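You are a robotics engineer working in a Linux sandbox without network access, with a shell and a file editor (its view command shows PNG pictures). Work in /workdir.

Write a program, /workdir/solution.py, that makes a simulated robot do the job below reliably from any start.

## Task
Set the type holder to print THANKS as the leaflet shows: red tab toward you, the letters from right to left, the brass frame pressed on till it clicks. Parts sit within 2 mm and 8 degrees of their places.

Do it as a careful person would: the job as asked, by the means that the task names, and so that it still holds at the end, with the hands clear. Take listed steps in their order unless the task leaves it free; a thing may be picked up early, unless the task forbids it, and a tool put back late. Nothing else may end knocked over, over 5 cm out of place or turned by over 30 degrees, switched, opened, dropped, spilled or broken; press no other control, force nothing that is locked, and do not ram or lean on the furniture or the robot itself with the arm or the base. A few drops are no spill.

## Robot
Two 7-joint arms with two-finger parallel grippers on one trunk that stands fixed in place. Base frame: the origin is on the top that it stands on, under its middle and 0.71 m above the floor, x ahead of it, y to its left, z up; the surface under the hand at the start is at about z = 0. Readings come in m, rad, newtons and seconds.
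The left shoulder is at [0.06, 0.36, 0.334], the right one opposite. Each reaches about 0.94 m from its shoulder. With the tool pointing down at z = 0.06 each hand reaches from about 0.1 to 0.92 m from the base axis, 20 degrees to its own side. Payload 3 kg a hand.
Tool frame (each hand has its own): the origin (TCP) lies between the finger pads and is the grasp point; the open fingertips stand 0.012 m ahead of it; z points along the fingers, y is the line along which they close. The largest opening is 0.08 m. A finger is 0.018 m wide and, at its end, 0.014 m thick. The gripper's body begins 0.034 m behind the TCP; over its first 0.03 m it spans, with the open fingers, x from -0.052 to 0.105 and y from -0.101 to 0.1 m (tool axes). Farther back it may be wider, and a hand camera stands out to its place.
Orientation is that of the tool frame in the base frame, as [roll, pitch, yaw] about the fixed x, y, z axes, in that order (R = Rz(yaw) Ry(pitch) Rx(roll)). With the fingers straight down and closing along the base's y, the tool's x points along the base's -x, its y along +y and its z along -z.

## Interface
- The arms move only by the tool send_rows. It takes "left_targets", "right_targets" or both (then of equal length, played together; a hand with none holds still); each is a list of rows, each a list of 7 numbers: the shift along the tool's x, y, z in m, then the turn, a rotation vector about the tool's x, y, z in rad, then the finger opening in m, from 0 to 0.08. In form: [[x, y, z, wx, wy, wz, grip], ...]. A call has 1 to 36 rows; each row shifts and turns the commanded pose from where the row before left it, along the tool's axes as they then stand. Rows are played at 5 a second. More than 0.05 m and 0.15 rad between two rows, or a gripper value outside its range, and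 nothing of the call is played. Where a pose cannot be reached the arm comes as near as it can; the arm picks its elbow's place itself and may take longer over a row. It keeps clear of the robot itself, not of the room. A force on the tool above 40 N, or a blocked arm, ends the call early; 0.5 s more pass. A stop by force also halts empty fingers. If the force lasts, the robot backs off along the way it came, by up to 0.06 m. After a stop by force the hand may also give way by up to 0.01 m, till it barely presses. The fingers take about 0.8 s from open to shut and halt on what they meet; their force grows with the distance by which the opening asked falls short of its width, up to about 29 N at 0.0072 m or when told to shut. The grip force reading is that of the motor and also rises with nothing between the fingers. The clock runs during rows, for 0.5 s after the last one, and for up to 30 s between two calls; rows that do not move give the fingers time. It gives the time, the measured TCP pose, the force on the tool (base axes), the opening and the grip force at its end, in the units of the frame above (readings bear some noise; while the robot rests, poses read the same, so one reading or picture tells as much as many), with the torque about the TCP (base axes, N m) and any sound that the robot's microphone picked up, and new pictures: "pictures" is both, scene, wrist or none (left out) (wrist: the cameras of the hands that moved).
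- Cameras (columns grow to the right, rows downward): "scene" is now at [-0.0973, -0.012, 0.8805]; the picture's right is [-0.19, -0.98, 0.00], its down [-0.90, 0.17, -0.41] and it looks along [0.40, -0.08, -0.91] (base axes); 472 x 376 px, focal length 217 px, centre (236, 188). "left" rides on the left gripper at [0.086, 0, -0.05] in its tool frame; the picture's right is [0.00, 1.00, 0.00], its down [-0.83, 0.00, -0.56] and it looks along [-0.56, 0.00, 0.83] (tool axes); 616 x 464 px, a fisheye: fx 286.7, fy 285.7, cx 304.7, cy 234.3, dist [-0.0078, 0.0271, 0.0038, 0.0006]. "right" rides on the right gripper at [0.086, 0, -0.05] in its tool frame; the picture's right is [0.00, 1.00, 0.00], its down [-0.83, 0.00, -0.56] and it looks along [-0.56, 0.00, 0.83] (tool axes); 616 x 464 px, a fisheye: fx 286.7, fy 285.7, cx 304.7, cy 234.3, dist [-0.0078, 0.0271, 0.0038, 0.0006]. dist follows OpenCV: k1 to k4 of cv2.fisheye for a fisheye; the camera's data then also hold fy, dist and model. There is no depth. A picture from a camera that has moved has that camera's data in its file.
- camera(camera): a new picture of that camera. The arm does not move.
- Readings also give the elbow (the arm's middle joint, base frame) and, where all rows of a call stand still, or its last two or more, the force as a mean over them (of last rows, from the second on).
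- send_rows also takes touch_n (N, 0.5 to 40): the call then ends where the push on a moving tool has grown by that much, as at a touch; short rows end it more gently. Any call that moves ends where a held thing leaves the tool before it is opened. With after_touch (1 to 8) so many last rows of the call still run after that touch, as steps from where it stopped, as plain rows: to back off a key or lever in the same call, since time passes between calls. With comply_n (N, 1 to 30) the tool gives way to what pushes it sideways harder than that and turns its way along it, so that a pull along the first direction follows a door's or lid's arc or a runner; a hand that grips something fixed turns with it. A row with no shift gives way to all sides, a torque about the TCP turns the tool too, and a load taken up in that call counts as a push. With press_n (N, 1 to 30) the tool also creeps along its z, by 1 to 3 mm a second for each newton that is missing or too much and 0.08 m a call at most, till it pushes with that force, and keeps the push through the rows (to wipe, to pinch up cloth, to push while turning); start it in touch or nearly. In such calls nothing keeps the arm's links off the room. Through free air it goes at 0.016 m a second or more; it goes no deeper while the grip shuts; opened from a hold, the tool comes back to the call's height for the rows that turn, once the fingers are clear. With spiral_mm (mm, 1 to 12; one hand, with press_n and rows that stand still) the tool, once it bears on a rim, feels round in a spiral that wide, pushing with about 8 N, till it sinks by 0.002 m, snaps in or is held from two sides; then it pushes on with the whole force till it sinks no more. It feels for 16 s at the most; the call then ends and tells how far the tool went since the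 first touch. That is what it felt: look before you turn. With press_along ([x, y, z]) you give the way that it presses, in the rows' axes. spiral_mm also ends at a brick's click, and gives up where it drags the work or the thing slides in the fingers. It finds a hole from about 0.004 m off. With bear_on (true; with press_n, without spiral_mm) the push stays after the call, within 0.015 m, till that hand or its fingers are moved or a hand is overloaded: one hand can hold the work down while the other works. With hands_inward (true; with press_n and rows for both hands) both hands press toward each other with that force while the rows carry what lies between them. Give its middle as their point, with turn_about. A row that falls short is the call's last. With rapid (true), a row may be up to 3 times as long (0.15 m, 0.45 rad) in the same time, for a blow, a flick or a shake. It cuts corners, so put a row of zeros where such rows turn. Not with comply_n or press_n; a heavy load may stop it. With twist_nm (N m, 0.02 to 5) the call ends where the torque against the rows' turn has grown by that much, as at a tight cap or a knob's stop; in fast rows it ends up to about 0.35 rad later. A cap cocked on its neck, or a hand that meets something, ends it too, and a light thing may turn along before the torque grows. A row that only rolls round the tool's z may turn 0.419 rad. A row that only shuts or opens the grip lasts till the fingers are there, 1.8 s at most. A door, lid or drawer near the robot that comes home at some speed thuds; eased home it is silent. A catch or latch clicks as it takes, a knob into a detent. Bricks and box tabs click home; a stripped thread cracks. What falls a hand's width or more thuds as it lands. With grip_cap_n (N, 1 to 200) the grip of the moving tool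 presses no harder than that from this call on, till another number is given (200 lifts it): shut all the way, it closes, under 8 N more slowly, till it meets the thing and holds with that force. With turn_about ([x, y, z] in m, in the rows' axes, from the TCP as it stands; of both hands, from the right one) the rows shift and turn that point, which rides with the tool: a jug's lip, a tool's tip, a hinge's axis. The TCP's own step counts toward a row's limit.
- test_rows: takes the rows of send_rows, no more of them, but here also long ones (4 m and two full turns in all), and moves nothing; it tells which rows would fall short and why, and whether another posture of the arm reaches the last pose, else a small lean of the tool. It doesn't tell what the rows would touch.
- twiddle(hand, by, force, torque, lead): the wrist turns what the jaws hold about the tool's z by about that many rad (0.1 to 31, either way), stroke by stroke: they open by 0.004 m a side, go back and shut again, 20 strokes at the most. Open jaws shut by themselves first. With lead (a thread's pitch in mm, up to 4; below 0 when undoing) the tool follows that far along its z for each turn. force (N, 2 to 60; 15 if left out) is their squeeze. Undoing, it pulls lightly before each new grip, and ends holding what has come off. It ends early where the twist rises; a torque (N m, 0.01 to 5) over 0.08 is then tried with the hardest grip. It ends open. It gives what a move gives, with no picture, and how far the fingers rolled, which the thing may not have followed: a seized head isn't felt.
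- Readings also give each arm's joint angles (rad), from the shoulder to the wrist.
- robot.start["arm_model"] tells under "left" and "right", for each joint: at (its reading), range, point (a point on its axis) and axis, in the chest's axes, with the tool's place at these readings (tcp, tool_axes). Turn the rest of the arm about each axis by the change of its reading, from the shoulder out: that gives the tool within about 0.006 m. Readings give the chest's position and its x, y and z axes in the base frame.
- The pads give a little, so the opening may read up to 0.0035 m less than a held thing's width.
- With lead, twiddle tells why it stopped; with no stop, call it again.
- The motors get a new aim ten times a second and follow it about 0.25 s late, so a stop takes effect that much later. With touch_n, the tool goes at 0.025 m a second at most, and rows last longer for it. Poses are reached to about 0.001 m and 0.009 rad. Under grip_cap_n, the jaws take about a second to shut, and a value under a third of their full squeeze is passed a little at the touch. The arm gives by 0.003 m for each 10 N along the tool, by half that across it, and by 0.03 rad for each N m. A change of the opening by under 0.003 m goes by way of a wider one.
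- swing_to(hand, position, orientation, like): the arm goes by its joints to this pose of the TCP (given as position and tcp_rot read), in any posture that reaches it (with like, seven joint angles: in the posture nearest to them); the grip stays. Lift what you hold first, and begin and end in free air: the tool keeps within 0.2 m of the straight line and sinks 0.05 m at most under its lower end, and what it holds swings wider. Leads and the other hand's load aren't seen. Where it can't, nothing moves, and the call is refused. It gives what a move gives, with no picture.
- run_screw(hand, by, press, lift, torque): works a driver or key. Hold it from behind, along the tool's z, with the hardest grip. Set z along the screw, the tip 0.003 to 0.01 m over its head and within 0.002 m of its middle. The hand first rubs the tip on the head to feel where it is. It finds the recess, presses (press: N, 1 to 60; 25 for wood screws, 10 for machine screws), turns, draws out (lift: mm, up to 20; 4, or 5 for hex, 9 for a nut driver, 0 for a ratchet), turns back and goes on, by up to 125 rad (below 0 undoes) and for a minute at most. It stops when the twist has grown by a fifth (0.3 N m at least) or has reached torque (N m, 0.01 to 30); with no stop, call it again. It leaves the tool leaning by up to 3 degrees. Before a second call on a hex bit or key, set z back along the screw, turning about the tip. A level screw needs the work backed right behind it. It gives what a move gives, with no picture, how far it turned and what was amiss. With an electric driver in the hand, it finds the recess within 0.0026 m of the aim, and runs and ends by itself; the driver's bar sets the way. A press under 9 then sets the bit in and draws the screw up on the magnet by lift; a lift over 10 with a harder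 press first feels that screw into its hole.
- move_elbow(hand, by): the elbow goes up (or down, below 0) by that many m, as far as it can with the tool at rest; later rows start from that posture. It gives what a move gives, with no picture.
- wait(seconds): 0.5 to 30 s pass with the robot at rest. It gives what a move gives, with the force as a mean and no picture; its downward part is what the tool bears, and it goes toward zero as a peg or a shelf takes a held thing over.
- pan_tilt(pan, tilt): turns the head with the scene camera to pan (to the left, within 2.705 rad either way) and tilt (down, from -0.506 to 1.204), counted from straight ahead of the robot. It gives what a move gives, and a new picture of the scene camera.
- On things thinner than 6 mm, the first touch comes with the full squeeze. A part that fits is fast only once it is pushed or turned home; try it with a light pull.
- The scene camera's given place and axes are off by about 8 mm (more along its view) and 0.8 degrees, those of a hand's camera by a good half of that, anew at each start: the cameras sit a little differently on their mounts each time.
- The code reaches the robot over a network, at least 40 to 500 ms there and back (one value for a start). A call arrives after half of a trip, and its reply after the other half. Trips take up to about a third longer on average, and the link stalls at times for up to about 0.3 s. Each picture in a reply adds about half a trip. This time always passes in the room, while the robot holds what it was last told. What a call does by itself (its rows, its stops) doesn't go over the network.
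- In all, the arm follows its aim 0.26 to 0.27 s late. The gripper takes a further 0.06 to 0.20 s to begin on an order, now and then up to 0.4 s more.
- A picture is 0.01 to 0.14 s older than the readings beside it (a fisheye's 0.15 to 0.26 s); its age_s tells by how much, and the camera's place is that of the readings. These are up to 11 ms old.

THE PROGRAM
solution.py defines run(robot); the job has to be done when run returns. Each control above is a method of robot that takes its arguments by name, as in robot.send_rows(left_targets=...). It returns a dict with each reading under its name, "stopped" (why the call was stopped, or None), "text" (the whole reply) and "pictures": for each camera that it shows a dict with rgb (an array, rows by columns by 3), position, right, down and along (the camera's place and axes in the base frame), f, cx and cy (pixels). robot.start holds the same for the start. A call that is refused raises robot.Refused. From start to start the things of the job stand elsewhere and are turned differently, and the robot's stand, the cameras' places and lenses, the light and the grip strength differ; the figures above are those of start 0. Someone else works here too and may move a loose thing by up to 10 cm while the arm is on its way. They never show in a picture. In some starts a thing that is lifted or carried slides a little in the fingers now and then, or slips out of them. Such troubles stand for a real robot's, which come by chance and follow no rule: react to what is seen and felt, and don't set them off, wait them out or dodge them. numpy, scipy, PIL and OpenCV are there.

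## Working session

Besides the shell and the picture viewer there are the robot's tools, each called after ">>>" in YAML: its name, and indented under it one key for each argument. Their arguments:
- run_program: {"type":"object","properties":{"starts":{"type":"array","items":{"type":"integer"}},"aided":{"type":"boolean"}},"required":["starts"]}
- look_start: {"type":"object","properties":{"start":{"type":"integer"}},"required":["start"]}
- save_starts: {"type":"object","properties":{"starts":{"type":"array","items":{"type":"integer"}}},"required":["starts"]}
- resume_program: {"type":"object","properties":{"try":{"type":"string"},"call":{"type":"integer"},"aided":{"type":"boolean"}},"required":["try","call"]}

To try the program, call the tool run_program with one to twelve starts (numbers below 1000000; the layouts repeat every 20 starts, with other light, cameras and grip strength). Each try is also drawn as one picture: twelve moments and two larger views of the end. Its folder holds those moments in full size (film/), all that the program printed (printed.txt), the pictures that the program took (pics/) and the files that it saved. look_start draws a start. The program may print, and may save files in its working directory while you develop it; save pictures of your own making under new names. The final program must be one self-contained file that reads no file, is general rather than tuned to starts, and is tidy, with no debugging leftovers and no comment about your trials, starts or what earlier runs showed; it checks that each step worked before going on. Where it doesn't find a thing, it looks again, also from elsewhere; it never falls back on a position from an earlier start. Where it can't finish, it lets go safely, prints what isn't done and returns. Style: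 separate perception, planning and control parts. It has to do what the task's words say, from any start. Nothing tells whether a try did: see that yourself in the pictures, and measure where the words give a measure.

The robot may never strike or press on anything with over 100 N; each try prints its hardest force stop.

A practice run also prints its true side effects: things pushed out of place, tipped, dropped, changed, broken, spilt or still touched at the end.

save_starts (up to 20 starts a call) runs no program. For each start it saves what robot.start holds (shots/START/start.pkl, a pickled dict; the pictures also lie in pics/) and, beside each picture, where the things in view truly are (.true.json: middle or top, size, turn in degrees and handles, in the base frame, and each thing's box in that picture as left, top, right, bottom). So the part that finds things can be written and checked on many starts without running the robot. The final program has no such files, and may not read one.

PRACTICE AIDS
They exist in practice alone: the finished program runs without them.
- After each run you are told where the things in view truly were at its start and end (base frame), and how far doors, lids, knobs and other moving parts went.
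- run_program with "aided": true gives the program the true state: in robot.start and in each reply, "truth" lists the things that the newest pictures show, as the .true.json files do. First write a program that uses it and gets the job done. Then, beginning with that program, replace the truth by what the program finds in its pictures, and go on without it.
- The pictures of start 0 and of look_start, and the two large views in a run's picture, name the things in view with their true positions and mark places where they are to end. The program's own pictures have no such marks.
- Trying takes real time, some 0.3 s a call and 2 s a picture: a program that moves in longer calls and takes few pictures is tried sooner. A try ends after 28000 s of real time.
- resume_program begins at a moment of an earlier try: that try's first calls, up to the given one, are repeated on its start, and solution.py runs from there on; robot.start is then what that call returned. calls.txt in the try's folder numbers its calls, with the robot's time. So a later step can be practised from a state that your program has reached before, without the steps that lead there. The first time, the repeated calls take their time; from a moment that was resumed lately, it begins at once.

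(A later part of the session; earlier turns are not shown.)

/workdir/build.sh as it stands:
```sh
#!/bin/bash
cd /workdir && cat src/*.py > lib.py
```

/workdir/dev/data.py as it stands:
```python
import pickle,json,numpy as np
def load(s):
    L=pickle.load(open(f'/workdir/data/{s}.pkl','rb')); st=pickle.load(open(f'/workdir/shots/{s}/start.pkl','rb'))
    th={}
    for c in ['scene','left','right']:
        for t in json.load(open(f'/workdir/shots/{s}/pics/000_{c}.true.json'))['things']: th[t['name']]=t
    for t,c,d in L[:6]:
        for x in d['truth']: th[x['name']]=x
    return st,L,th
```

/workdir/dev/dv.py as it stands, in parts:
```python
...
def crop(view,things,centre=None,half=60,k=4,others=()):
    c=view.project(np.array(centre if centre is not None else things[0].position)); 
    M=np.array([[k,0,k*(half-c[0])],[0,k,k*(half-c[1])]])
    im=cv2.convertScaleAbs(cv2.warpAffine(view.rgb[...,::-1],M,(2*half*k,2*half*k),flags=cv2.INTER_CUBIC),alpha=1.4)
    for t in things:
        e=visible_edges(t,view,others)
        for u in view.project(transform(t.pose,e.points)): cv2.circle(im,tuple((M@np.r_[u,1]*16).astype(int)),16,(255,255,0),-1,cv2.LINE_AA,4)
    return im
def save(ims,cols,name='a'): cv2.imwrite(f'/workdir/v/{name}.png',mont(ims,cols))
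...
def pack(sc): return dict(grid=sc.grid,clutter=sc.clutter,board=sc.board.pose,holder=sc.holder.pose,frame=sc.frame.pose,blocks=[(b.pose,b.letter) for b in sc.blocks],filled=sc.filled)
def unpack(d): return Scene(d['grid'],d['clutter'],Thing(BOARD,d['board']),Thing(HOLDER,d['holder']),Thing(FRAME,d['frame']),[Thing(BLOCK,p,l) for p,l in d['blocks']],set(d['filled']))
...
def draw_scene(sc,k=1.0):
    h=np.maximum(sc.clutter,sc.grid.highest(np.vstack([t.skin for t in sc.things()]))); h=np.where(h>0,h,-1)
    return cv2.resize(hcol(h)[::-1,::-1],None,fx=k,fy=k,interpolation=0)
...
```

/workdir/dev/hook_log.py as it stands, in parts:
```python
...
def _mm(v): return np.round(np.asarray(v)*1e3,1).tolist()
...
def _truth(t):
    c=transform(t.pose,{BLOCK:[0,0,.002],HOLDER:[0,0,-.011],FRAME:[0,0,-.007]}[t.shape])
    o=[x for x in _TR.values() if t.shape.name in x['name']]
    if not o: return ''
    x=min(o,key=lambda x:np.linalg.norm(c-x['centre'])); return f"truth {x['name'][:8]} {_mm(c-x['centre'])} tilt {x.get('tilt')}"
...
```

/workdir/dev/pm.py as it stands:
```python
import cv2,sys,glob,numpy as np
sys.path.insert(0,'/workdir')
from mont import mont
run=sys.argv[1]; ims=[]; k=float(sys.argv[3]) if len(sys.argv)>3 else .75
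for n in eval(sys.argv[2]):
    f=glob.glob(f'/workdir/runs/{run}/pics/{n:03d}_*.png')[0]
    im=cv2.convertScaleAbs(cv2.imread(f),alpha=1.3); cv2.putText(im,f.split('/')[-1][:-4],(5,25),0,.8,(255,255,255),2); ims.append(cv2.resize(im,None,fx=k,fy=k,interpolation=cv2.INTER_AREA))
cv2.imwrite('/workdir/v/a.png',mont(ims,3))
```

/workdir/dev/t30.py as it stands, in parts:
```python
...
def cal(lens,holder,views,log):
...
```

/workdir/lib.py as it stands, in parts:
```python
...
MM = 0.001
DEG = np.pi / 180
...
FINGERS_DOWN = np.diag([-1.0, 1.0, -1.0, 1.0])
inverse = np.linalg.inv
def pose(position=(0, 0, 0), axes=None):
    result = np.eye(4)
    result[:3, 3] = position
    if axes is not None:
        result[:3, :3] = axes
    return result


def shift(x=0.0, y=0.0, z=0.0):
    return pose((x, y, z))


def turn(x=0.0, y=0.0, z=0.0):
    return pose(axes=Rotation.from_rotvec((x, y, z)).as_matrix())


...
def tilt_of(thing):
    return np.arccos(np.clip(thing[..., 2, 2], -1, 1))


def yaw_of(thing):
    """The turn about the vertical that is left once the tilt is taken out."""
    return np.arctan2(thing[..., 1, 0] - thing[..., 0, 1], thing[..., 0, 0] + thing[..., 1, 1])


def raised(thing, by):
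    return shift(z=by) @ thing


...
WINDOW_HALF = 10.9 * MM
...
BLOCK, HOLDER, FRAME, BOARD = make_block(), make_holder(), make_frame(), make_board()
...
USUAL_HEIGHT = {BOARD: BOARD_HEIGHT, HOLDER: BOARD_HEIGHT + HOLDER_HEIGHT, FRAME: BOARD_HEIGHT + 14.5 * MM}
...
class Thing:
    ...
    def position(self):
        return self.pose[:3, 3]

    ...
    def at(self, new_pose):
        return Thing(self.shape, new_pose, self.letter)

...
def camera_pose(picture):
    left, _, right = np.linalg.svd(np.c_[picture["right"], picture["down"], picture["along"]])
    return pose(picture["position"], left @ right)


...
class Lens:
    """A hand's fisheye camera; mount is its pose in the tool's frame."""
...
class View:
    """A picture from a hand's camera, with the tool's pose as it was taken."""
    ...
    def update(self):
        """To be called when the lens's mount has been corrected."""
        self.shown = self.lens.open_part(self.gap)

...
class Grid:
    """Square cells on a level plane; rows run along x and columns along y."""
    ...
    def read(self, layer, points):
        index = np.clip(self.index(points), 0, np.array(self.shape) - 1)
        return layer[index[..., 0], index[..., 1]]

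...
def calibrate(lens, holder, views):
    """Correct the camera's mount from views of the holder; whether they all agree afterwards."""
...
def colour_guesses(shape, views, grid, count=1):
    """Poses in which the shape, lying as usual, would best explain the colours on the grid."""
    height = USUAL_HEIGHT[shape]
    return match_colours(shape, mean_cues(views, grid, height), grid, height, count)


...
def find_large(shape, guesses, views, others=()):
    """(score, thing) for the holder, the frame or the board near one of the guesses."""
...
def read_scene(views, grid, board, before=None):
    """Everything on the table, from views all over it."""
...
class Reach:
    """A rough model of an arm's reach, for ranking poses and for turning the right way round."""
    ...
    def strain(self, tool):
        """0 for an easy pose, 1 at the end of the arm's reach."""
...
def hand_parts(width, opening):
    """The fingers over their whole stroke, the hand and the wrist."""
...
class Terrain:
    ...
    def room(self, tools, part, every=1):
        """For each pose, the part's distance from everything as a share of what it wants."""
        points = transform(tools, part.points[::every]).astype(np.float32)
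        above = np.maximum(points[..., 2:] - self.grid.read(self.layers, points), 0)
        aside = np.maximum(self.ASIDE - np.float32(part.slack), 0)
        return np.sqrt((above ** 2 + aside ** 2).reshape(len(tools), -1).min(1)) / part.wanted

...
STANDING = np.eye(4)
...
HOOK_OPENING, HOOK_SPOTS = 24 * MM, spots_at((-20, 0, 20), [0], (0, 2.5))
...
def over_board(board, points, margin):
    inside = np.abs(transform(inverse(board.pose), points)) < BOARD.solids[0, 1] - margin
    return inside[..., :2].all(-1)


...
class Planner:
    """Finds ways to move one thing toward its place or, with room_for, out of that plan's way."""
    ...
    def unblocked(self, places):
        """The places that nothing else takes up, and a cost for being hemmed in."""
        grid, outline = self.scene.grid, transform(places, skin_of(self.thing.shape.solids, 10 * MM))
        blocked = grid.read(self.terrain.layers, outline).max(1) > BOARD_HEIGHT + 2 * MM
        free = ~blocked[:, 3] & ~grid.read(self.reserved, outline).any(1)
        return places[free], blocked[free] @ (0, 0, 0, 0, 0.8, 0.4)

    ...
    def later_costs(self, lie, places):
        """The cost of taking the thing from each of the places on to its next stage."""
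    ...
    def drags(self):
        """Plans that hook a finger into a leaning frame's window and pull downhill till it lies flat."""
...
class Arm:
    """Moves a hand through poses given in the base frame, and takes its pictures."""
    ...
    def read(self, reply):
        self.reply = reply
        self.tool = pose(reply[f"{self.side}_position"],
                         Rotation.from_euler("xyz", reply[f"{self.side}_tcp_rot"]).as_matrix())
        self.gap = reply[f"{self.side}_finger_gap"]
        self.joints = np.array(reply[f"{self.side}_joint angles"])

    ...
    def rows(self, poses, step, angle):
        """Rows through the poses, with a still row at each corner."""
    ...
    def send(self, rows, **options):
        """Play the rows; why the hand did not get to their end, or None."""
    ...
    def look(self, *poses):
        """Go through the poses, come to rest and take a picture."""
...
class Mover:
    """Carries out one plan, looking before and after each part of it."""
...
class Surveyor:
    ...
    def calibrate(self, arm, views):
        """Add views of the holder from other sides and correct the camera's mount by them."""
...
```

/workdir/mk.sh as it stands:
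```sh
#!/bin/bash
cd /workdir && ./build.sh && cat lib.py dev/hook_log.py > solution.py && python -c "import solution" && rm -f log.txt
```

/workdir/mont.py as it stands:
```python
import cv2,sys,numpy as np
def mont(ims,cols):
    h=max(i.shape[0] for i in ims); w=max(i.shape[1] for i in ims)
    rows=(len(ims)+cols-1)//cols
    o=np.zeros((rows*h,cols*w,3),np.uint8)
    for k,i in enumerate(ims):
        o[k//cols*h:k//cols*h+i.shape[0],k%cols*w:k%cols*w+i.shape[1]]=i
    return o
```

```bash
cd /workdir/dev; export OMP_NUM_THREADS=1; cat > rp.py <<'E'
from dv import *
import json
NOM=pose([0.086,0,-0.05],np.array([[0,-0.82708,-0.56209],[1,0,0],[0,-0.56209,0.82708]])); NOM[:3,:3]=Rotation.from_matrix(NOM[:3,:3]).as_matrix()
def pics(run):
    out=[]
    for f in sorted(glob.glob(f'/workdir/runs/{run}/pics/*.json'),key=lambda f:int(f.split('/')[-1].split('_')[0])):
        if 'true' in f or 'scene' in f: continue
        n,side=f.split('/')[-1][:-5].split('_'); d=json.load(open(f)); d['file']=f[:-4]+'png'
        if int(n): out.append((int(n),side,d))
    return out
def view(lens,d,gap=0.08):
    d['rgb']=cv2.imread(d['file'])[...,::-1]; tool=camera_pose(d)@inverse(NOM)
    lens=lens or Lens(d,tool)
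    return View(lens,d['rgb'],tool,gap)
def calib(run):
    f=f'/workdir/runs/{run}/cal.pkl'
    if os.path.exists(f): return pickle.load(open(f,'rb'))
    P=pics(run); v=view(None,P[2][2]); B=Thing(BOARD,colour_guesses(BOARD,[v],Grid(v.eye,.5,5*MM))[0]); L={}; allv=[]
    for side,own in (('right',P[3:11]),('left',P[11:19])):
        assert all(p[1]==side for p in own),[p[:2] for p in own]
        lens=view(None,own[0][2]).lens; V=[view(lens,p[2]) for p in own]
        H=Thing(HOLDER,colour_guesses(HOLDER,V[:5],Grid(B.position,.3,3*MM))[0]); print(side,calibrate(lens,H,V)); L[side]=lens; allv+=V
    _,B=find_large(BOARD,colour_guesses(BOARD,allv,Grid(B.position,.3,4*MM),2),allv)
    out=dict(lens={k:vars(l) for k,l in L.items()},board=B.pose,corr={k:inverse(NOM)@l.mount for k,l in L.items()}); pickle.dump(out,open(f,'wb')); return out
def lenses(run):
    out={}
    for k,l in calib(run)['lens'].items(): o=Lens.__new__(Lens); o.__dict__.update(l); out[k]=o
    return out
def survey_at(run,first,count=10,before=None):
    L=lenses(run); B=Thing(BOARD,calib(run)['board']); P=[p for p in pics(run) if p[0]>=first][:count]
    V=[view(L[s],d) for n,s,d in P]; near, far = 0.09, B.position[0] + 0.38
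    g = Grid(((near + far) / 2, B.position[1]), ((far - near) / 2, 0.37), 1.5 * MM)
    return V,read_scene(V,g,B,before)
def arms_of(run,s):
    import types
    st=pickle.load(open(f'/workdir/shots/{s%20}/start.pkl','rb')); L=lenses(run)
    return [types.SimpleNamespace(side=k,reach=Reach(st,k),lens=L[k]) for k in ('right','left')]
def say(sc): print('filled',sc.filled,'holder',(sc.holder.position*1e3).round(1),round(yaw_of(sc.holder.pose)/DEG,1),'frame',(sc.frame.position*1e3).round(1),'t%.0f'%(tilt_of(sc.frame.pose)/DEG),[(b.letter,(b.position*1e3).round().tolist()) for b in sc.blocks])
E
cat > t39.py <<'E'
from rp import *
run='045_start117'
V,s0=survey_at(run,363); say(s0)
V,sc=survey_at(run,410,before=s0); say(sc); print(sc.frame.pose)
pickle.dump(pack(sc),open('/tmp/sc.pkl','wb'))
save([crop(v,[sc.frame],half=110,k=2) for v in V[2:5]+V[7:]],3)
E
python t39.py
```

```text
right True
left True
filled {0, 1, 2, 3, 4, 5} holder [249.9  59.8  33.9] -89.8 frame [173.2  76.5  26.5] t0 [('E', [330.0, 90.0, 24.0]), ('L', [393.0, 30.0, 24.0])]
filled {0, 1, 2, 3, 4, 5} holder [250.   59.8  34. ] -89.8 frame [221.9  65.2  41.7] t46 [('E', [330.0, 90.0, 24.0]), ('L', [393.0, 30.0, 24.0])]
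[[ 0.104 -0.685 -0.721  0.222]
 [ 0.995  0.072  0.075  0.065]
 [ 0.    -0.725  0.688  0.042]
 [ 0.     0.     0.     1.   ]]
```

View /workdir/v/a.png

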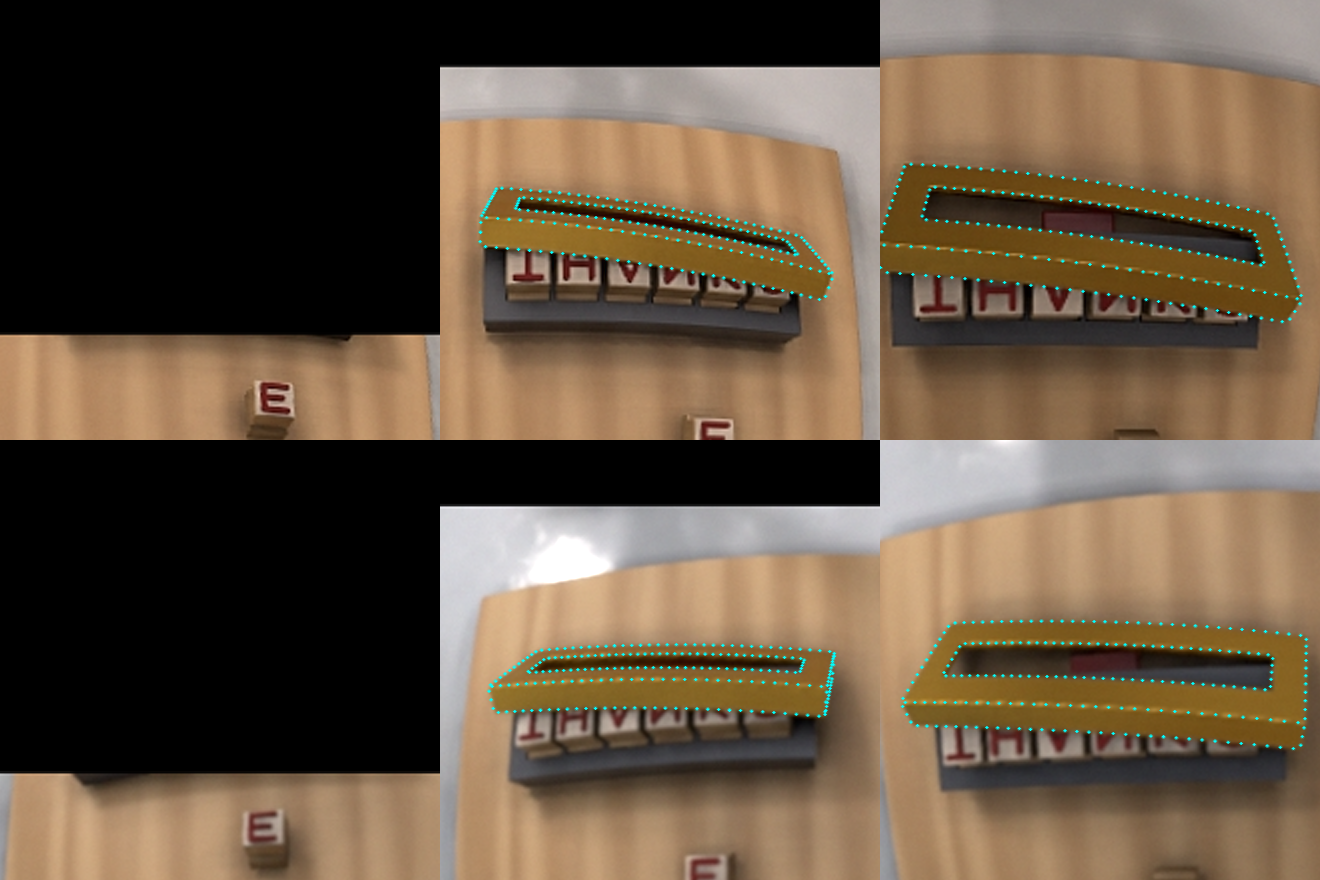

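```bash
cd /workdir/dev; export OMP_NUM_THREADS=1; cat > t40.py <<'E'
from rp import *
run='045_start117'
sc=unpack(pickle.load(open('/tmp/sc.pkl','rb'))); arms=arms_of(run,117)
self=Planner(sc,arms,sc.frame)
print('board',sc.board.position, len(self.drags()))
frame = self.thing.pose @ turn(z=np.pi * (self.thing.pose[2, 1] > 0))
slope = np.arctan2(-frame[2, 1], frame[2, 2])
flat = pose([*frame[:2, 3], USUAL_HEIGHT[FRAME]]) @ turn(z=yaw_of(frame))
rests = np.array([flat @ shift(y=pull * MM) for pull in range(25, 75, 5)])
print(rests[:,:2,3]); 
rests, costs = self.unblocked(rests[over_board(self.scene.board, rests[:, :3, 3], 10 * MM)]); print(rests[:,:2,3],costs)
askew=min(slope,30*DEG); print(self.later_costs(STANDING,rests))
for arm, flip, (along, _, shallower) in itertools.product(self.arms, (0, np.pi), HOOK_SPOTS):
    hand = shift(along, HOOK_OPENING / 2) @ turn(z=flip) @ FINGERS_DOWN
    height = 7 * MM - WINDOW_HALF * np.sin(askew) + shallower
    take = frame @ turn(x=askew) @ shift(0, 7 * MM, height) @ hand
    leaves = rests @ shift(0, WINDOW_HALF, 6 * MM) @ hand
    parts=hand_parts(HOOK_OPENING,HOOK_OPENING)
    print(arm.side,round(flip),along,shallower,take[:3,3],'strain',arm.reach.strain(take).round(2),arm.reach.strain(leaves).round(2),'room',[self.terrain.room(take[None],p).round(2)[0] for p in parts],[self.terrain.room(leaves,p).round(2).max() for p in parts])
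save([draw_scene(sc,2)],1)
E
python t40.py
```

```text
board [0.284 0.06  0.012] 0
[[0.197 0.068]
 [0.192 0.068]
 [0.187 0.069]
 [0.182 0.069]
 [0.177 0.07 ]
 [0.172 0.07 ]
 [0.167 0.071]
 [0.162 0.071]
 [0.157 0.072]
 [0.152 0.072]]
[[0.177 0.07 ]
 [0.172 0.07 ]
 [0.167 0.071]
 [0.162 0.071]
 [0.157 0.072]
 [0.152 0.072]] [1.2 0.4 0.4 0.  0.  0. ]
[8.    8.    8.    0.971 0.998 1.028]
right 0 -0.02 0.0 [0.201 0.047 0.038] strain 0.38 [0.32 0.35 0.38 0.42 0.45 0.48] room [np.float32(0.0), np.float32(3.17), np.float32(4.97)] [np.float32(2.07), np.float32(1.7), np.float32(6.04)]
right 0 -0.02 0.0025 [0.201 0.047 0.04 ] strain 0.39 [0.32 0.35 0.38 0.42 0.45 0.48] room [np.float32(0.1), np.float32(3.39), np.float32(5.09)] [np.float32(2.07), np.float32(1.7), np.float32(6.04)]
right 0 0.0 0.0 [0.203 0.067 0.038] strain 0.37 [0.3  0.34 0.37 0.4  0.44 0.47] room [np.float32(0.0), np.float32(3.17), np.float32(4.97)] [np.float32(2.07), np.float32(1.7), np.float32(6.04)]
right 0 0.0 0.0025 [0.203 0.067 0.04 ] strain 0.37 [0.3  0.34 0.37 0.4  0.44 0.47] room [np.float32(0.03), np.float32(3.39), np.float32(5.09)] [np.float32(2.07), np.float32(1.7), np.float32(6.04)]
right 0 0.02 0.0 [0.205 0.087 0.038] strain 0.35 [0.29 0.32 0.36 0.39 0.42 0.46] room [np.float32(0.0), np.float32(3.13), np.float32(4.97)] [np.float32(2.07), np.float32(1.7), np.float32(6.04)]
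right 0 0.02 0.0025 [0.205 0.087 0.04 ] strain 0.36 [0.29 0.32 0.36 0.39 0.42 0.46] room [np.float32(0.0), np.float32(3.39), np.float32(5.1)] [np.float32(2.07), np.float32(1.7), np.float32(6.04)]
right 3 -0.02 0.0 [0.201 0.047 0.038] strain 1.23 [1.05 1.03 1.01 0.99 0.97 0.95] room [np.float32(0.0), np.float32(3.17), np.float32(4.97)] [np.float32(2.07), np.float32(1.7), np.float32(6.04)]
right 3 -0.02 0.0025 [0.201 0.047 0.04 ] strain 1.23 [1.05 1.03 1.01 0.99 0.97 0.95] room [np.float32(0.1), np.float32(3.39), np.float32(5.09)] [np.float32(2.07), np.float32(1.7), np.float32(6.04)]
right 3 0.0 0.0 [0.203 0.067 0.038] strain 1.22 [1.04 1.02 1.   0.98 0.96 0.95] room [np.float32(0.0), np.float32(3.17), np.float32(4.97)] [np.float32(2.07), np.float32(1.7), np.float32(6.04)]
right 3 0.0 0.0025 [0.203 0.067 0.04 ] strain 1.21 [1.04 1.02 1.   0.98 0.96 0.95] room [np.float32(0.03), np.float32(3.39), np.float32(5.09)] [np.float32(2.07), np.float32(1.7), np.float32(6.04)]
right 3 0.02 0.0 [0.205 0.087 0.038] strain 1.2 [1.03 1.01 1.   0.98 0.96 0.94] room [np.float32(0.0), np.float32(3.13), np.float32(4.97)] [np.float32(2.07), np.float32(1.7), np.float32(6.04)]
right 3 0.02 0.0025 [0.205 0.087 0.04 ] strain 1.2 [1.03 1.01 1.   0.98 0.96 0.94] room [np.float32(0.0), np.float32(3.39), np.float32(5.1)] [np.float32(2.07), np.float32(1.7), np.float32(6.04)]
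left 0 -0.02 0.0 [0.201 0.047 0.038] strain 1.72 [1.5  1.48 1.46 1.43 1.41 1.38] room [np.float32(0.0), np.float32(3.17), np.float32(4.97)] [np.float32(2.07), np.float32(1.7), np.float32(6.04)]
left 0 -0.02 0.0025 [0.201 0.047 0.04 ] strain 1.72 [1.5  1.48 1.46 1.43 1.41 1.38] room [np.float32(0.1), np.float32(3.39), np.float32(5.09)] [np.float32(2.07), np.float32(1.7), np.float32(6.04)]
left 0 0.0 0.0 [0.203 0.067 0.038] strain 1.77 [1.55 1.52 1.5  1.47 1.45 1.42] room [np.float32(0.0), np.float32(3.17), np.float32(4.97)] [np.float32(2.07), np.float32(1.7), np.float32(6.04)]
left 0 0.0 0.0025 [0.203 0.067 0.04 ] strain 1.77 [1.55 1.52 1.5  1.47 1.45 1.42] room [np.float32(0.03), np.float32(3.39), np.float32(5.09)] [np.float32(2.07), np.float32(1.7), np.float32(6.04)]
left 0 0.02 0.0 [0.205 0.087 0.038] strain 1.83 [1.59 1.57 1.54 1.51 1.49 1.46] room [np.float32(0.0), np.float32(3.13), np.float32(4.97)] [np.float32(2.07), np.float32(1.7), np.float32(6.04)]
left 0 0.02 0.0025 [0.205 0.087 0.04 ] strain 1.83 [1.59 1.57 1.54 1.51 1.49 1.46] room [np.float32(0.0), np.float32(3.39), np.float32(5.1)] [np.float32(2.07), np.float32(1.7), np.float32(6.04)]
left 3 -0.02 0.0 [0.201 0.047 0.038] strain 0.58 [0.61 0.63 0.65 0.67 0.69 0.71] room [np.float32(0.0), np.float32(3.17), np.float32(4.97)] [np.float32(2.07), np.float32(1.7), np.float32(6.04)]
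left 3 -0.02 0.0025 [0.201 0.047 0.04 ] strain 0.6 [0.61 0.63 0.65 0.67 0.69 0.71] room [np.float32(0.1), np.float32(3.39), np.float32(5.09)] [np.float32(2.07), np.float32(1.7), np.float32(6.04)]
left 3 0.0 0.0 [0.203 0.067 0.038] strain 0.79 [0.82 0.84 0.86 0.88 0.9  0.92] room [np.float32(0.0), np.float32(3.17), np.float32(4.97)] [np.float32(2.07), np.float32(1.7), np.float32(6.04)]
left 3 0.0 0.0025 [0.203 0.067 0.04 ] strain 0.8 [0.82 0.84 0.86 0.88 0.9  0.92] room [np.float32(0.03), np.float32(3.39), np.float32(5.09)] [np.float32(2.07), np.float32(1.7), np.float32(6.04)]
left 3 0.02 0.0 [0.205 0.087 0.038] strain 0.99 [1.02 1.05 1.07 1.09 1.11 1.14] room [np.float32(0.0), np.float32(3.13), np.float32(4.97)] [np.float32(2.07), np.float32(1.7), np.float32(6.04)]
left 3 0.02 0.0025 [0.205 0.087 0.04 ] strain 1.0 [1.02 1.05 1.07 1.09 1.11 1.14] room [np.float32(0.0), np.float32(3.39), np.float32(5.1)] [np.float32(2.07), np.float32(1.7), np.float32(6.04)]
```

```bash
cd /workdir; for s in 115 116; do ls runs/045_start$s/pics | grep png | sort -n | tail -52 | sed 's/.png//' | tr '\n' ' '; echo; echo; done
```

```text
161_left 172_left 178_left 188_left 196_left 202_left 209_left 219_left 228_right 241_right 250_right 255_right 257_right 259_right 262_right 264_right 269_left 271_left 273_left 276_left 278_left 286_right 294_right 302_right 310_left 318_left 329_left 334_left 342_right 344_right 346_right 349_right 351_right 356_left 358_left 360_left 362_left 364_left 372_right 385_right 387_right 389_right 391_right 393_right 399_left 401_left 403_left 405_left 407_left 415_right 423_right 432_right 

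197_left 199_left 201_left 203_left 212_right 225_right 233_left 240_left 251_left 254_left 259_left 272_left 277_left 286_left 295_left 300_left 310_left 316_left 325_right 334_right 344_right 349_right 361_right 370_left 377_left 387_left 392_left 400_left 407_right 410_right 412_right 414_right 416_right 421_left 423_left 425_left 427_left 429_left 437_right 452_right 454_right 456_right 458_right 460_right 466_left 468_left 470_left 472_left 474_left 481_left 490_left 499_left 
```

```bash
cd /workdir; python dev/pm.py 045_start115 "[329,334,351,372,393,407,415,423,432]"; cp v/a.png v/b.png; python dev/pm.py 045_start116 "[392,400,416,429,437,460,474,481,490]"
```

```text
(no output)
```

View /workdir/v/b.png

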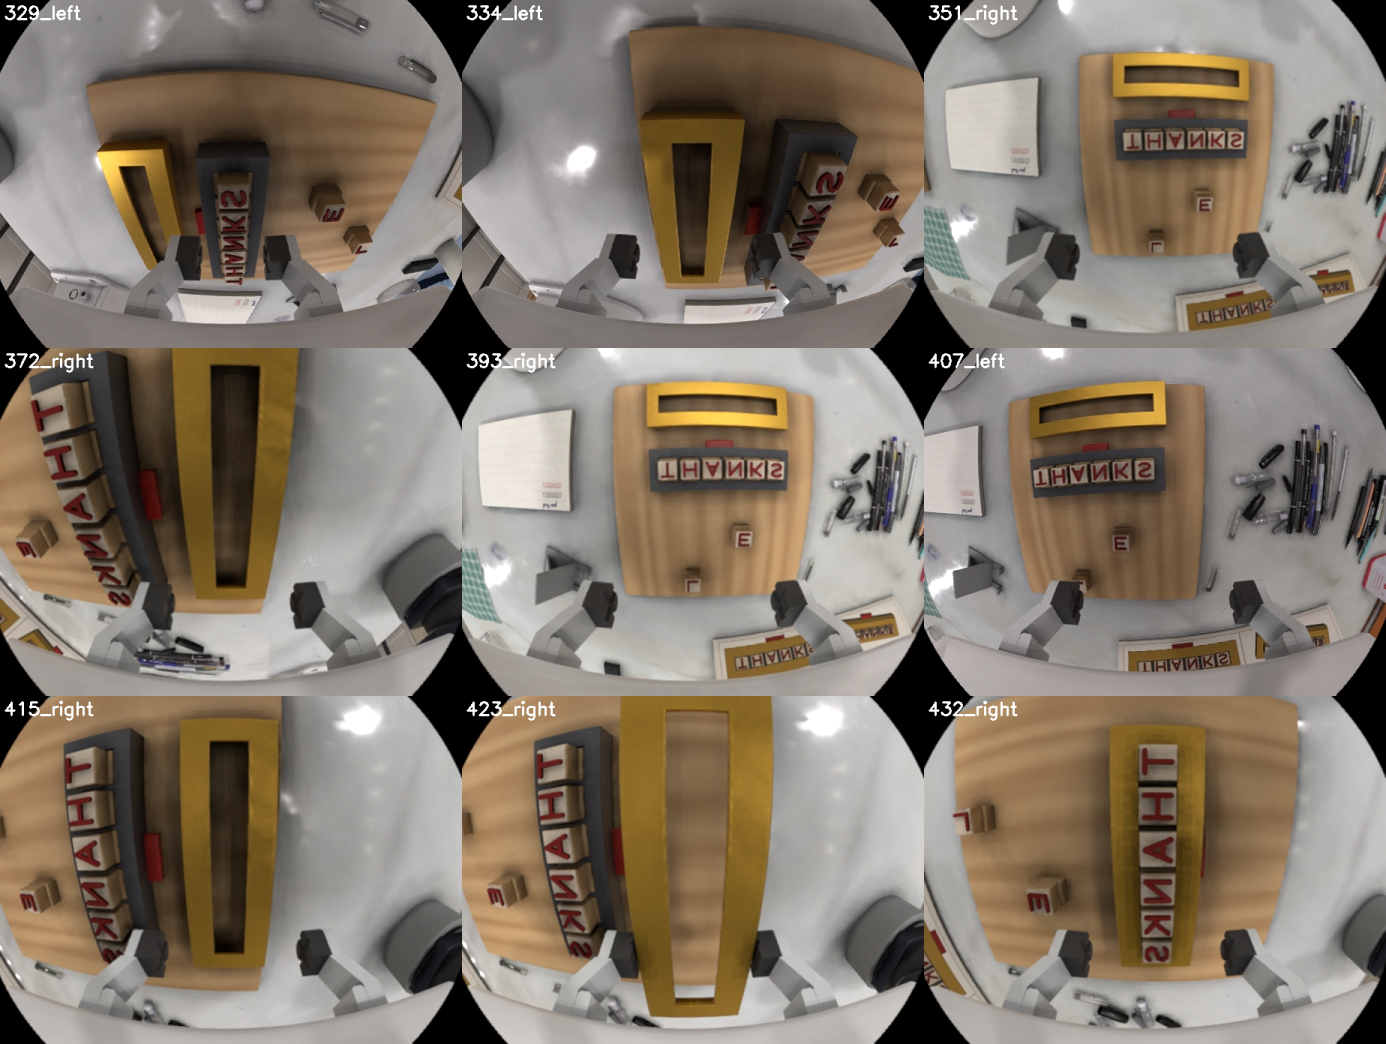

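View /workdir/v/a.png

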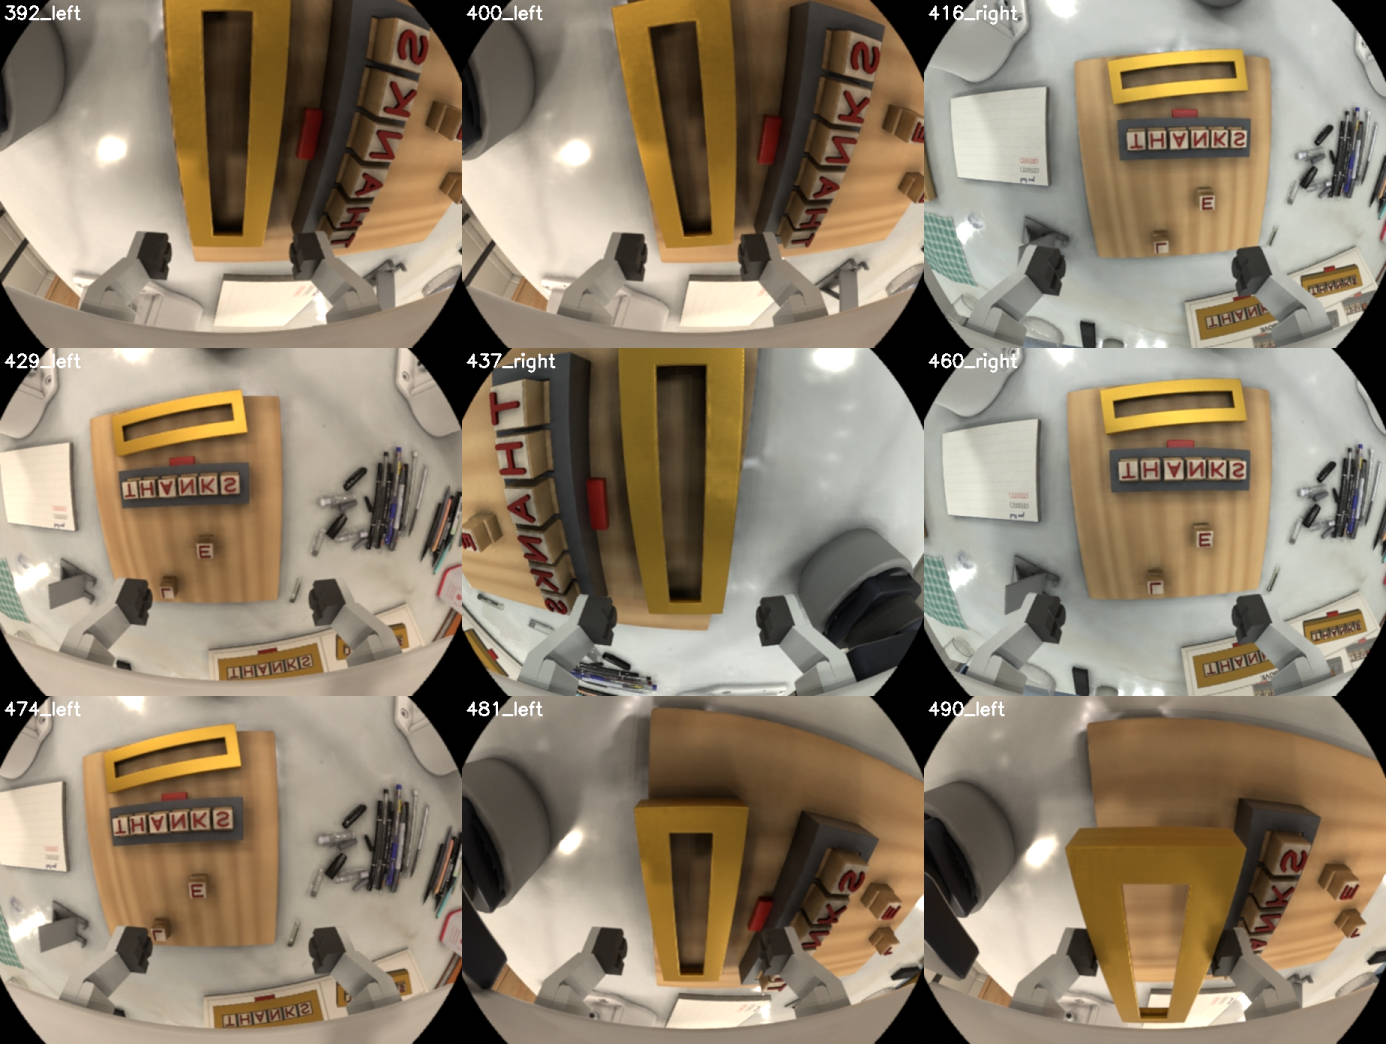

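```bash
cd /workdir; cat >> dev/hook_log.py <<'E'

_cg=Mover.check_grip
def _check(s):
    a=s.arm
    if s.thing.shape is not BLOCK or not s.is_holding or a.gap>s.grips.opening-4*MM: L(f'  grip gap {a.gap*1e3:.1f} of {s.grips.width*1e3:.1f}/{s.grips.opening*1e3:.0f} F',a.reply[a.side+'_finger_force'],a.reply[a.side+'_contact_force'],'at',_mm(a.tool[:3,3]),'hold',_mm(s.plan.hold[:3,3]),_truth(s.held.at(a.tool@s.held.pose)))
    _cg(s)
Mover.check_grip=_check
E
./mk.sh
```

```text
(no output)
```

>>> run_program:
  starts: [115,116]
  aided: true

```text
start 115: the program ran to its end; ended at 674 s after 312 calls; force stops 0; side effects: none; picture: runs/046_start115/film.png
truly, at the start (base frame, m): type holder middle [0.295, -0.09, 0.023], turned -90.0 degrees; letter t block middle [0.491, 0.071, 0.012], turned 177.0 degrees; letter h block middle [0.353, -0.105, 0.026], turned 166.0 degrees; letter a block middle [0.501, -0.078, 0.014], turned 42.0 degrees; letter n block middle [0.385, 0.059, 0.014], turned 28.0 degrees; letter k block middle [0.522, -0.152, 0.014], turned 78.0 degrees; letter s block middle [0.357, -0.209, 0.026], turned 153.0 degrees; brass frame middle [0.223, -0.09, 0.02], turned -90.0 degrees; stamp leaflet middle [0.653, 0.136, 0.133], turned -84.0 degrees; olive gel pen cap middle [0.45, 0.064, 0.004], turned 81.0 degrees; plain twin-tip pen cap middle [0.372, 0.162, 0.004], turned -142.0 degrees; frosted gel pen cap middle [0.369, 0.087, 0.004], turned -102.0 degrees; phone stand middle [0.452, -0.323, 0.037], turned -114.0 degrees; flask lid middle [0.767, -0.238, 0.147], turned -90.0 degrees; peach gel pen cap middle [0.357, 0.144, 0.005], turned -170.0 degrees; long black twin marker cap middle [0.362, 0.181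, 0.004], turned -90.0 degrees
truly, at the end (base frame, m): type holder middle [0.294, -0.089, 0.023], turned -90.0 degrees; letter t block middle [0.298, -0.148, 0.036], turned -90.0 degrees; letter h block middle [0.299, -0.124, 0.036], turned 90.0 degrees; letter a block middle [0.299, -0.101, 0.036], turned -90.0 degrees; letter n block middle [0.299, -0.077, 0.036], turned 90.0 degrees; letter k block middle [0.299, -0.055, 0.036], turned -90.0 degrees; letter s block middle [0.299, -0.031, 0.036], turned -90.0 degrees; brass frame middle [0.299, -0.089, 0.03], turned -90.0 degrees; pen holder middle [0.477, 0.475, 0.051], turned -84.0 degrees; wooden pen tray middle [0.285, -0.65, 0.012], turned 0.0 degrees; sponge middle [0.27, 0.74, 0.016]; grey rollerball pen middle [0.334, 0.465, 0.005], turned -92.0 degrees
Looking again: the block is not where it was
Done: the holder is set for THANKS and the frame is on.

start 116: the program ran to its end; ended at 612 s after 322 calls; force stops 0; side effects: none; picture: runs/046_start116/film.png
truly, at the start (base frame, m): type holder middle [0.232, -0.055, 0.023], turned -87.0 degrees; letter t block middle [0.312, -0.177, 0.026], turned 11.0 degrees; letter h block middle [0.409, -0.209, 0.01], turned 122.0 degrees; letter a block middle [0.373, 0.144, 0.01], turned 31.0 degrees; letter n block middle [0.489, -0.146, 0.014], turned 0.0 degrees; letter k block middle [0.473, -0.105, 0.014], turned -105.0 degrees; letter s block middle [0.262, 0.056, 0.026], turned -7.0 degrees; brass frame middle [0.16, -0.058, 0.02], turned -87.0 degrees; stamp leaflet middle [0.595, 0.194, 0.133], turned -79.0 degrees; olive gel pen cap middle [0.4, 0.114, 0.004], turned 81.0 degrees; phone stand middle [0.402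, -0.273, 0.037], turned -114.0 degrees; flask lid middle [0.717, -0.188, 0.147], turned -90.0 degrees; scribble pad middle [0.225, -0.335, 0.005], turned -94.0 degrees; frosted gel pen cap middle [0.319, 0.137, 0.004], turned -102.0 degrees; letter l block middle [0.381, -0.078, 0.026], turned -87.0 degrees; plain twin-tip pen cap middle [0.322, 0.212, 0.004], turned -142.0 degrees
truly, at the end (base frame, m): type holder middle [0.23, -0.054, 0.023], turned -88.0 degrees; letter t block middle [0.238, -0.111, 0.036], turned -88.0 degrees; letter h block middle [0.237, -0.088, 0.036], turned -87.0 degrees; letter a block middle [0.236, -0.065, 0.036], turned -88.0 degrees; letter n block middle [0.235, -0.042, 0.036], turned 92.0 degrees; letter k block middle [0.234, -0.019, 0.036], turned -88.0 degrees; letter s block middle [0.233, 0.005, 0.036], turned -88.0 degrees; brass frame middle [0.235, -0.053, 0.03], turned -88.0 degrees; pen holder middle [0.427, 0.526, 0.051], turned -83.0 degrees; grey rollerball pen middle [0.284, 0.515, 0.005], turned -92.0 degrees; wooden pen tray middle [0.235, -0.6, 0.012], turned 0.0 degrees; aqua click pen middle [0.35, 0.456, 0.005], turned -104.0 degrees; thick black marker middle [0.282, 0.453, 0.008], turned -97.0 degrees; wiping cloth middle [0.475, -0.62, 0.001], its own corners [[0.376, -0.512, 0.001], [0.365, -0.705, 0.003], [0.561, -0.719, 0.004], [0.573, -0.525, 0.003]], 100% lying open; black brush pen middle [0.323, 0.434, 0.005], turned -98.0 degrees
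Done: the holder is set for THANKS and the frame is on.
```

```bash
cd /workdir; for s in 115 116; do sed -n '/PLAN frame/,$p' runs/046_start$s/log.txt | cut -c1-230; echo; done; sed -n 290,350p runs/045_start115/calls.txt | tr '\n' ';'; echo; echo;  sed -n 345,410p runs/045_start116/calls.txt | tr '\n' ';'
```

```text
[291 637s] PLAN frame None tilt0 left c2.5 w54/59 y-90p0>y-90p0 SEAT
[292 639s]   v34 again frame 0.95 [-0.6, 0.2, -0.0] [-0.0, 0.0, -0.0] truth brass fr [-0.4, -0.9, -0.5] tilt 0
[297 646s]   grip gap 53.9 of 54.0/59 F 38.9 [0.2, 0.2, 2.3] at [222.5, -60.7, 28.5] hold [30.0, 0.0, 2.0] truth brass fr [0.5, -0.9, -0.5] tilt 0
[298 648s]   grip gap 53.9 of 54.0/59 F 38.7 [0.0, -0.1, -1.9] at [223.2, -60.1, 75.8] hold [30.0, 0.0, 2.0] truth brass fr [0.2, -1.2, -0.3] tilt 0
[300 650s]   grip gap 53.9 of 54.0/59 F 39.0 [0.3, 0.0, -1.2] at [224.4, -60.0, 82.0] hold [30.0, 0.0, 2.0] truth brass fr [0.1, -1.1, -0.1] tilt 0
[300 650s]   v35 held 0.85 [-0.0, -0.0, -0.3] [-0.0, 0.5, 0.1] gap 53.9 truth brass fr [0.0, -1.1, -0.1] tilt 0
[300 650s]   v36 again holder 0.77 [0.4, 0.5, -0.0] [0.0, -0.0, 0.0] truth type hol [5.3, -0.5, 0.0] tilt 0
[306 660s]   >> send_rows the left tool went since the first touch: [-0.0001, -0.0001, -0.0004] | heard: snap | stopped in row 4 (left hand): it sank and bears again, or is held from two sides; the commanded pose is now the measur
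[306 660s]   pressed 14 {'spiral_mm': 3} [-0.9, 0.1, 0.5] True
[309 665s]   v37 again frame 0.96 [0.2, 0.4, 0.0] [-0.0, 0.0, 0.2] truth brass fr [-0.1, -1.3, -0.5] tilt 0
[309 665s]   frame_is_on True [-0.2, -0.4, 0.0] [0.0, 0.0, -179.8]
[309 665s]   frame_is_on True [-0.2, -0.4, 0.0] [0.0, 0.0, -179.8]
[312 674s]   >> swing_to  F []
[312 674s] END real 537 s

[302 579s] PLAN frame None tilt0 left c2.7 w54/59 y-87p-0>y-88p0 SEAT
[303 581s]   v36 again frame 0.81 [-0.5, 0.2, 0.0] [0.0, 0.0, -0.1] truth brass fr [-0.1, -0.8, -0.5] tilt 0
[308 588s]   grip gap 53.8 of 54.0/59 F 24.5 [-0.3, 0.1, 0.8] at [161.1, -88.6, 28.2] hold [-30.0, 0.0, 2.0] truth brass fr [-0.1, -0.8, -0.5] tilt 0
[309 589s]   grip gap 53.8 of 54.0/59 F 24.9 [0.0, -0.2, -2.3] at [159.8, -86.8, 72.9] hold [-30.0, 0.0, 2.0] truth brass fr [-0.4, -1.0, 0.1] tilt 0
[311 591s]   grip gap 53.8 of 54.0/59 F 24.2 [0.3, 0.1, -1.7] at [162.3, -84.2, 80.9] hold [-30.0, 0.0, 2.0] truth brass fr [-0.6, -1.4, 0.3] tilt 0
[311 591s]   v37 held 0.73 [-0.1, 0.3, -0.1] [0.1, 0.1, -0.0] gap 53.8 truth brass fr [-0.3, -1.5, 0.5] tilt 0
[311 591s]   v38 again holder 0.85 [-0.2, 1.1, -0.0] [-0.0, -0.0, 0.3] truth type hol [5.9, 0.0, -0.1] tilt 0
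[317 600s]   >> send_rows the left tool went since the first touch: [-0.0004, 0.0, -0.001] | heard: snap | stopped in row 4 (left hand): it sank and bears again, or is held from two sides; the commanded pose is now the measured on
[317 600s]   pressed 14 {'spiral_mm': 3} [-0.3, -0.6, 0.6] True
[320 604s]   v39 again frame 0.87 [-0.8, 0.1, 0.0] [-0.0, -0.0, -0.1] truth brass fr [0.8, -1.8, -0.5] tilt 0
[320 604s]   frame_is_on True [0.8, -0.1, 0.0] [0.0, -0.0, 179.9]
[320 604s]   frame_is_on True [0.8, -0.1, 0.0] [0.0, -0.0, 179.9]
[322 612s] END real 483 s

290 632.9 s test_rows;291 634.2 s send_rows;292 635.6 s send_rows;293 636.7 s send_rows;294 639.0 s send_rows;295 641.7 s send_rows;296 646.8 s send_rows;297 650.5 s send_rows;298 652.2 s send_rows;299 653.6 s send_rows;300 656.3 s send_rows;301 658.4 s send_rows;302 660.5 s send_rows;303 661.8 s send_rows;304 663.6 s send_rows;305 665.0 s send_rows;306 666.8 s send_rows;307 668.1 s send_rows;308 670.1 s send_rows;309 673.7 s send_rows;310 677.4 s send_rows;311 679.1 s send_rows;312 680.4 s send_rows;313 682.6 s send_rows;314 683.8 s send_rows;315 685.7 s send_rows;316 687.0 s send_rows;317 688.9 s send_rows;318 690.2 s send_rows;319 691.9 s send_rows;320 693.2 s send_rows;321 695.5 s send_rows;322 700.8 s send_rows;323 720.3 s test_rows;324 725.1 s send_rows;325 725.5 s test_rows;326 725.8 s test_rows;327 727.2 s send_rows;328 728.5 s send_rows;329 730.6 s send_rows;330 731.8 s send_rows;331 733.2 s send_rows;332 734.7 s send_rows;333 736.3 s send_rows;334 737.8 s send_rows;335 740.1 s send_rows;336 744.9 s send_rows;337 747.9 s send_rows;338 750.4 s send_rows;339 751.6 s send_rows;340 753.6 s send_rows;341 754.9 s send_rows;342 756.9 s send_rows;343 758.2 s send_rows;344 760.1 s send_rows;345 761.5 s send_rows;346 763.2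 s send_rows;347 764.5 s send_rows;348 766.6 s send_rows;349 770.8 s send_rows;350 775.4 s send_rows;

345 653.7 s test_rows;346 653.9 s test_rows;347 655.0 s send_rows;348 656.0 s send_rows;349 658.0 s send_rows;350 658.9 s send_rows;351 659.8 s send_rows;352 661.1 s send_rows;353 662.4 s send_rows;354 663.3 s send_rows;355 664.5 s send_rows;356 665.9 s send_rows;357 667.2 s send_rows;358 669.3 s send_rows;359 674.2 s send_rows;360 677.3 s send_rows;361 678.8 s send_rows;362 679.9 s send_rows;363 682.3 s send_rows;364 684.2 s send_rows;365 686.6 s send_rows;366 688.5 s send_rows;367 690.1 s send_rows;368 691.2 s send_rows;369 692.7 s send_rows;370 693.8 s send_rows;371 695.6 s send_rows;372 699.9 s send_rows;373 703.4 s send_rows;374 704.9 s send_rows;375 706.0 s send_rows;376 707.9 s send_rows;377 709.0 s send_rows;378 710.6 s send_rows;379 711.7 s send_rows;380 713.4 s send_rows;381 714.5 s send_rows;382 715.9 s send_rows;383 717.0 s send_rows;384 718.9 s send_rows;385 722.8 s send_rows;386 747.1 s test_rows;387 752.0 s send_rows;388 752.2 s test_rows;389 752.4 s test_rows;390 754.3 s send_rows;391 755.4 s send_rows;392 756.3 s send_rows;393 758.2 s send_rows;394 759.1 s send_rows;395 760.0 s send_rows;396 761.3 s send_rows;397 762.6 s send_rows;398 763.9 s send_rows;399 765.2 s send_rows;400 767.3 s send_rows;401 771.4 s send_rows;402 774.5 s send_rows;403 776.0 s send_rows;404 777.1 s send_rows;405 779.5 s send_rows;406 780.6 s send_rows;407 783.0 s send_rows;408 784.9 s send_rows;409 786.5 s send_rows;410 787.6 s send_rows;
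```

```bash
cd /workdir; cat > dev/slips.py <<'E'
import glob,re,collections,pickle,sys
import numpy as np
tot=collections.Counter()
for f in sorted(glob.glob('/workdir/runs/*/log.txt')):
    run=f.split('/')[-2]
    if int(run[:3])<int(sys.argv[1]): continue
    lines=open(f).read().split('\n'); cur=None; ev=[]
    for l in lines:
        m=re.search(r'\[(\d+) .*PLAN (\w+) (\S+) tilt(\d+) (\w+) c(\S+) (w\S+)',l)
        if m:
            cur=[m.group(2),m.group(7),m.group(4),'ok',int(m.group(1))]; ev.append(cur)
        elif cur and 'DROPPED' in l: cur[3]='forced'
        elif cur and 'TROUBLE' in l and cur[3]=='ok':
            cur[3]='slip' if ('not held' in l or 'left the tool' in l) else 'met' if 'met something' in l else 'other'
    s=''
    for e in ev:
        key=(e[0],e[1] if e[0]!='block' else '')
        if e[0]=='frame':
            try:
                d=pickle.load(open(f'/workdir/runs/{run}/p{e[4]:03d}.pkl','rb')); h=(np.linalg.inv(d['frame'])@d['take'])[:3,3]*1e3; key=(e[0],e[1],abs(round(h[0])),round(h[2]*2)/2)
            except Exception as x: pass
        tot[key+(e[3],)]+=1
        s+={'ok':e[0][0],'slip':'['+e[0][0].upper()+']','met':'('+e[0][0]+')','other':'?','forced':'x'}[e[3]]
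    if '[' in s or '(' in s: print(run,s)
for k in sorted(tot,key=str): print(k,tot[k])
E
python dev/slips.py 17
```

```text
017_start3 h??bbbbbb[B][B]bbf
018_start17 bbbb[B]bbbbbf
018_start2 bbbbbbbb?b[B]bbf
018_start5 hbbbb??[F]bbbbbbbbf
021_start27 [B]bbbb[B]?bbbbbbbbf
021_start30 [B]bbbbbb[B]bf
021_start39 bbbbbbb[F][F]???(f)[F]f
026_start42 bbbbbbbbbbbbb[F]?
026_start56 ????(b)???????
026_start59 bbbbbbb(f)(f)f
032_start59 x[B]
034_start65 [H]hbbbbbbbb?bbf
039_start68 bbbbbbbbbb[B]bbf
039_start71 bbbbbb[B]bbbbf
040_start80 [B]xxxb?bbbbbbbf
040_start87 bxbxx[B]bbbbbbbbbbbf
040_start88 bbbxxxbbb?bbbbb[B]bf
041_start92 hbx[B]bbxbb[B]bb[B]bbbbbbf
041_start95 ??xxbx?bbbbbb[F]f
041_start99 [B]xbxbbxbbbbbbbbf
042_start22 ?bbbbbb?bbb[B]bbbbbf
043_start98 [B]b[B]bbbbbf
('block', '', 'forced') 56
('block', '', 'met') 1
('block', '', 'ok') 814
('block', '', 'other') 64
('block', '', 'slip') 21
('frame', 'w24/24', 0, 11.0, 'ok') 1
('frame', 'w54/59', 'ok') 5
('frame', 'w54/59', 29, 4.0, 'ok') 1
('frame', 'w54/59', 30, 2.0, 'forced') 4
('frame', 'w54/59', 30, 2.0, 'ok') 18
('frame', 'w54/59', 30, 2.0, 'slip') 1
('frame', 'w54/59', 30, 5.5, 'ok') 1
('frame', 'w54/66', 'met') 3
('frame', 'w54/66', 'ok') 31
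('frame', 'w54/66', 'other') 2
('frame', 'w54/66', 'slip') 5
('frame', 'w54/66', 0, 0.0, 'ok') 1
('frame', 'w54/66', 0, 2.0, 'ok') 9
('frame', 'w54/66', 0, 5.5, 'ok') 2
('frame', 'w54/66', 10, 2.0, 'ok') 2
('frame', 'w54/66', 20, 0.0, 'ok') 1
('frame', 'w54/66', 30, 2.0, 'ok') 13
('holder', 'w48/60', 'ok') 12
('holder', 'w48/60', 'other') 4
('holder', 'w48/60', 'slip') 1
```

```bash
cd /workdir; cat > dev/probe.py <<'E'

def show(tag,r,side):
    print(tag,r['time_s'],[r[f'{side}_{k}'] for k in ('position','finger_gap','finger_force','contact_force','torque')],r.get('stopped'),r.get('heard'))
    for t in r.get('truth') or []:
        if 'frame' in t['name']: print('   ',t['centre'],t['yaw'],t['tilt'])
def run(robot):
    side=SIDE; arm=Arm(robot,side); show('start',robot.start,side); print(robot.start['text'][:300]); arm.opening=0.045
    arm.look(); show('look',arm.reply,side)
    for k in range(3):
        arm.send(arm.rows([raised(arm.aim,0.015)],0.015,0.1),pictures='wrist'); show('lift',arm.reply,side)
    for k in range(2):
        arm.look(); show('look',arm.reply,side)
E
(cat lib.py; echo "SIDE='right'"; cat dev/probe.py) > solution.py
```

```text
(no output)
```

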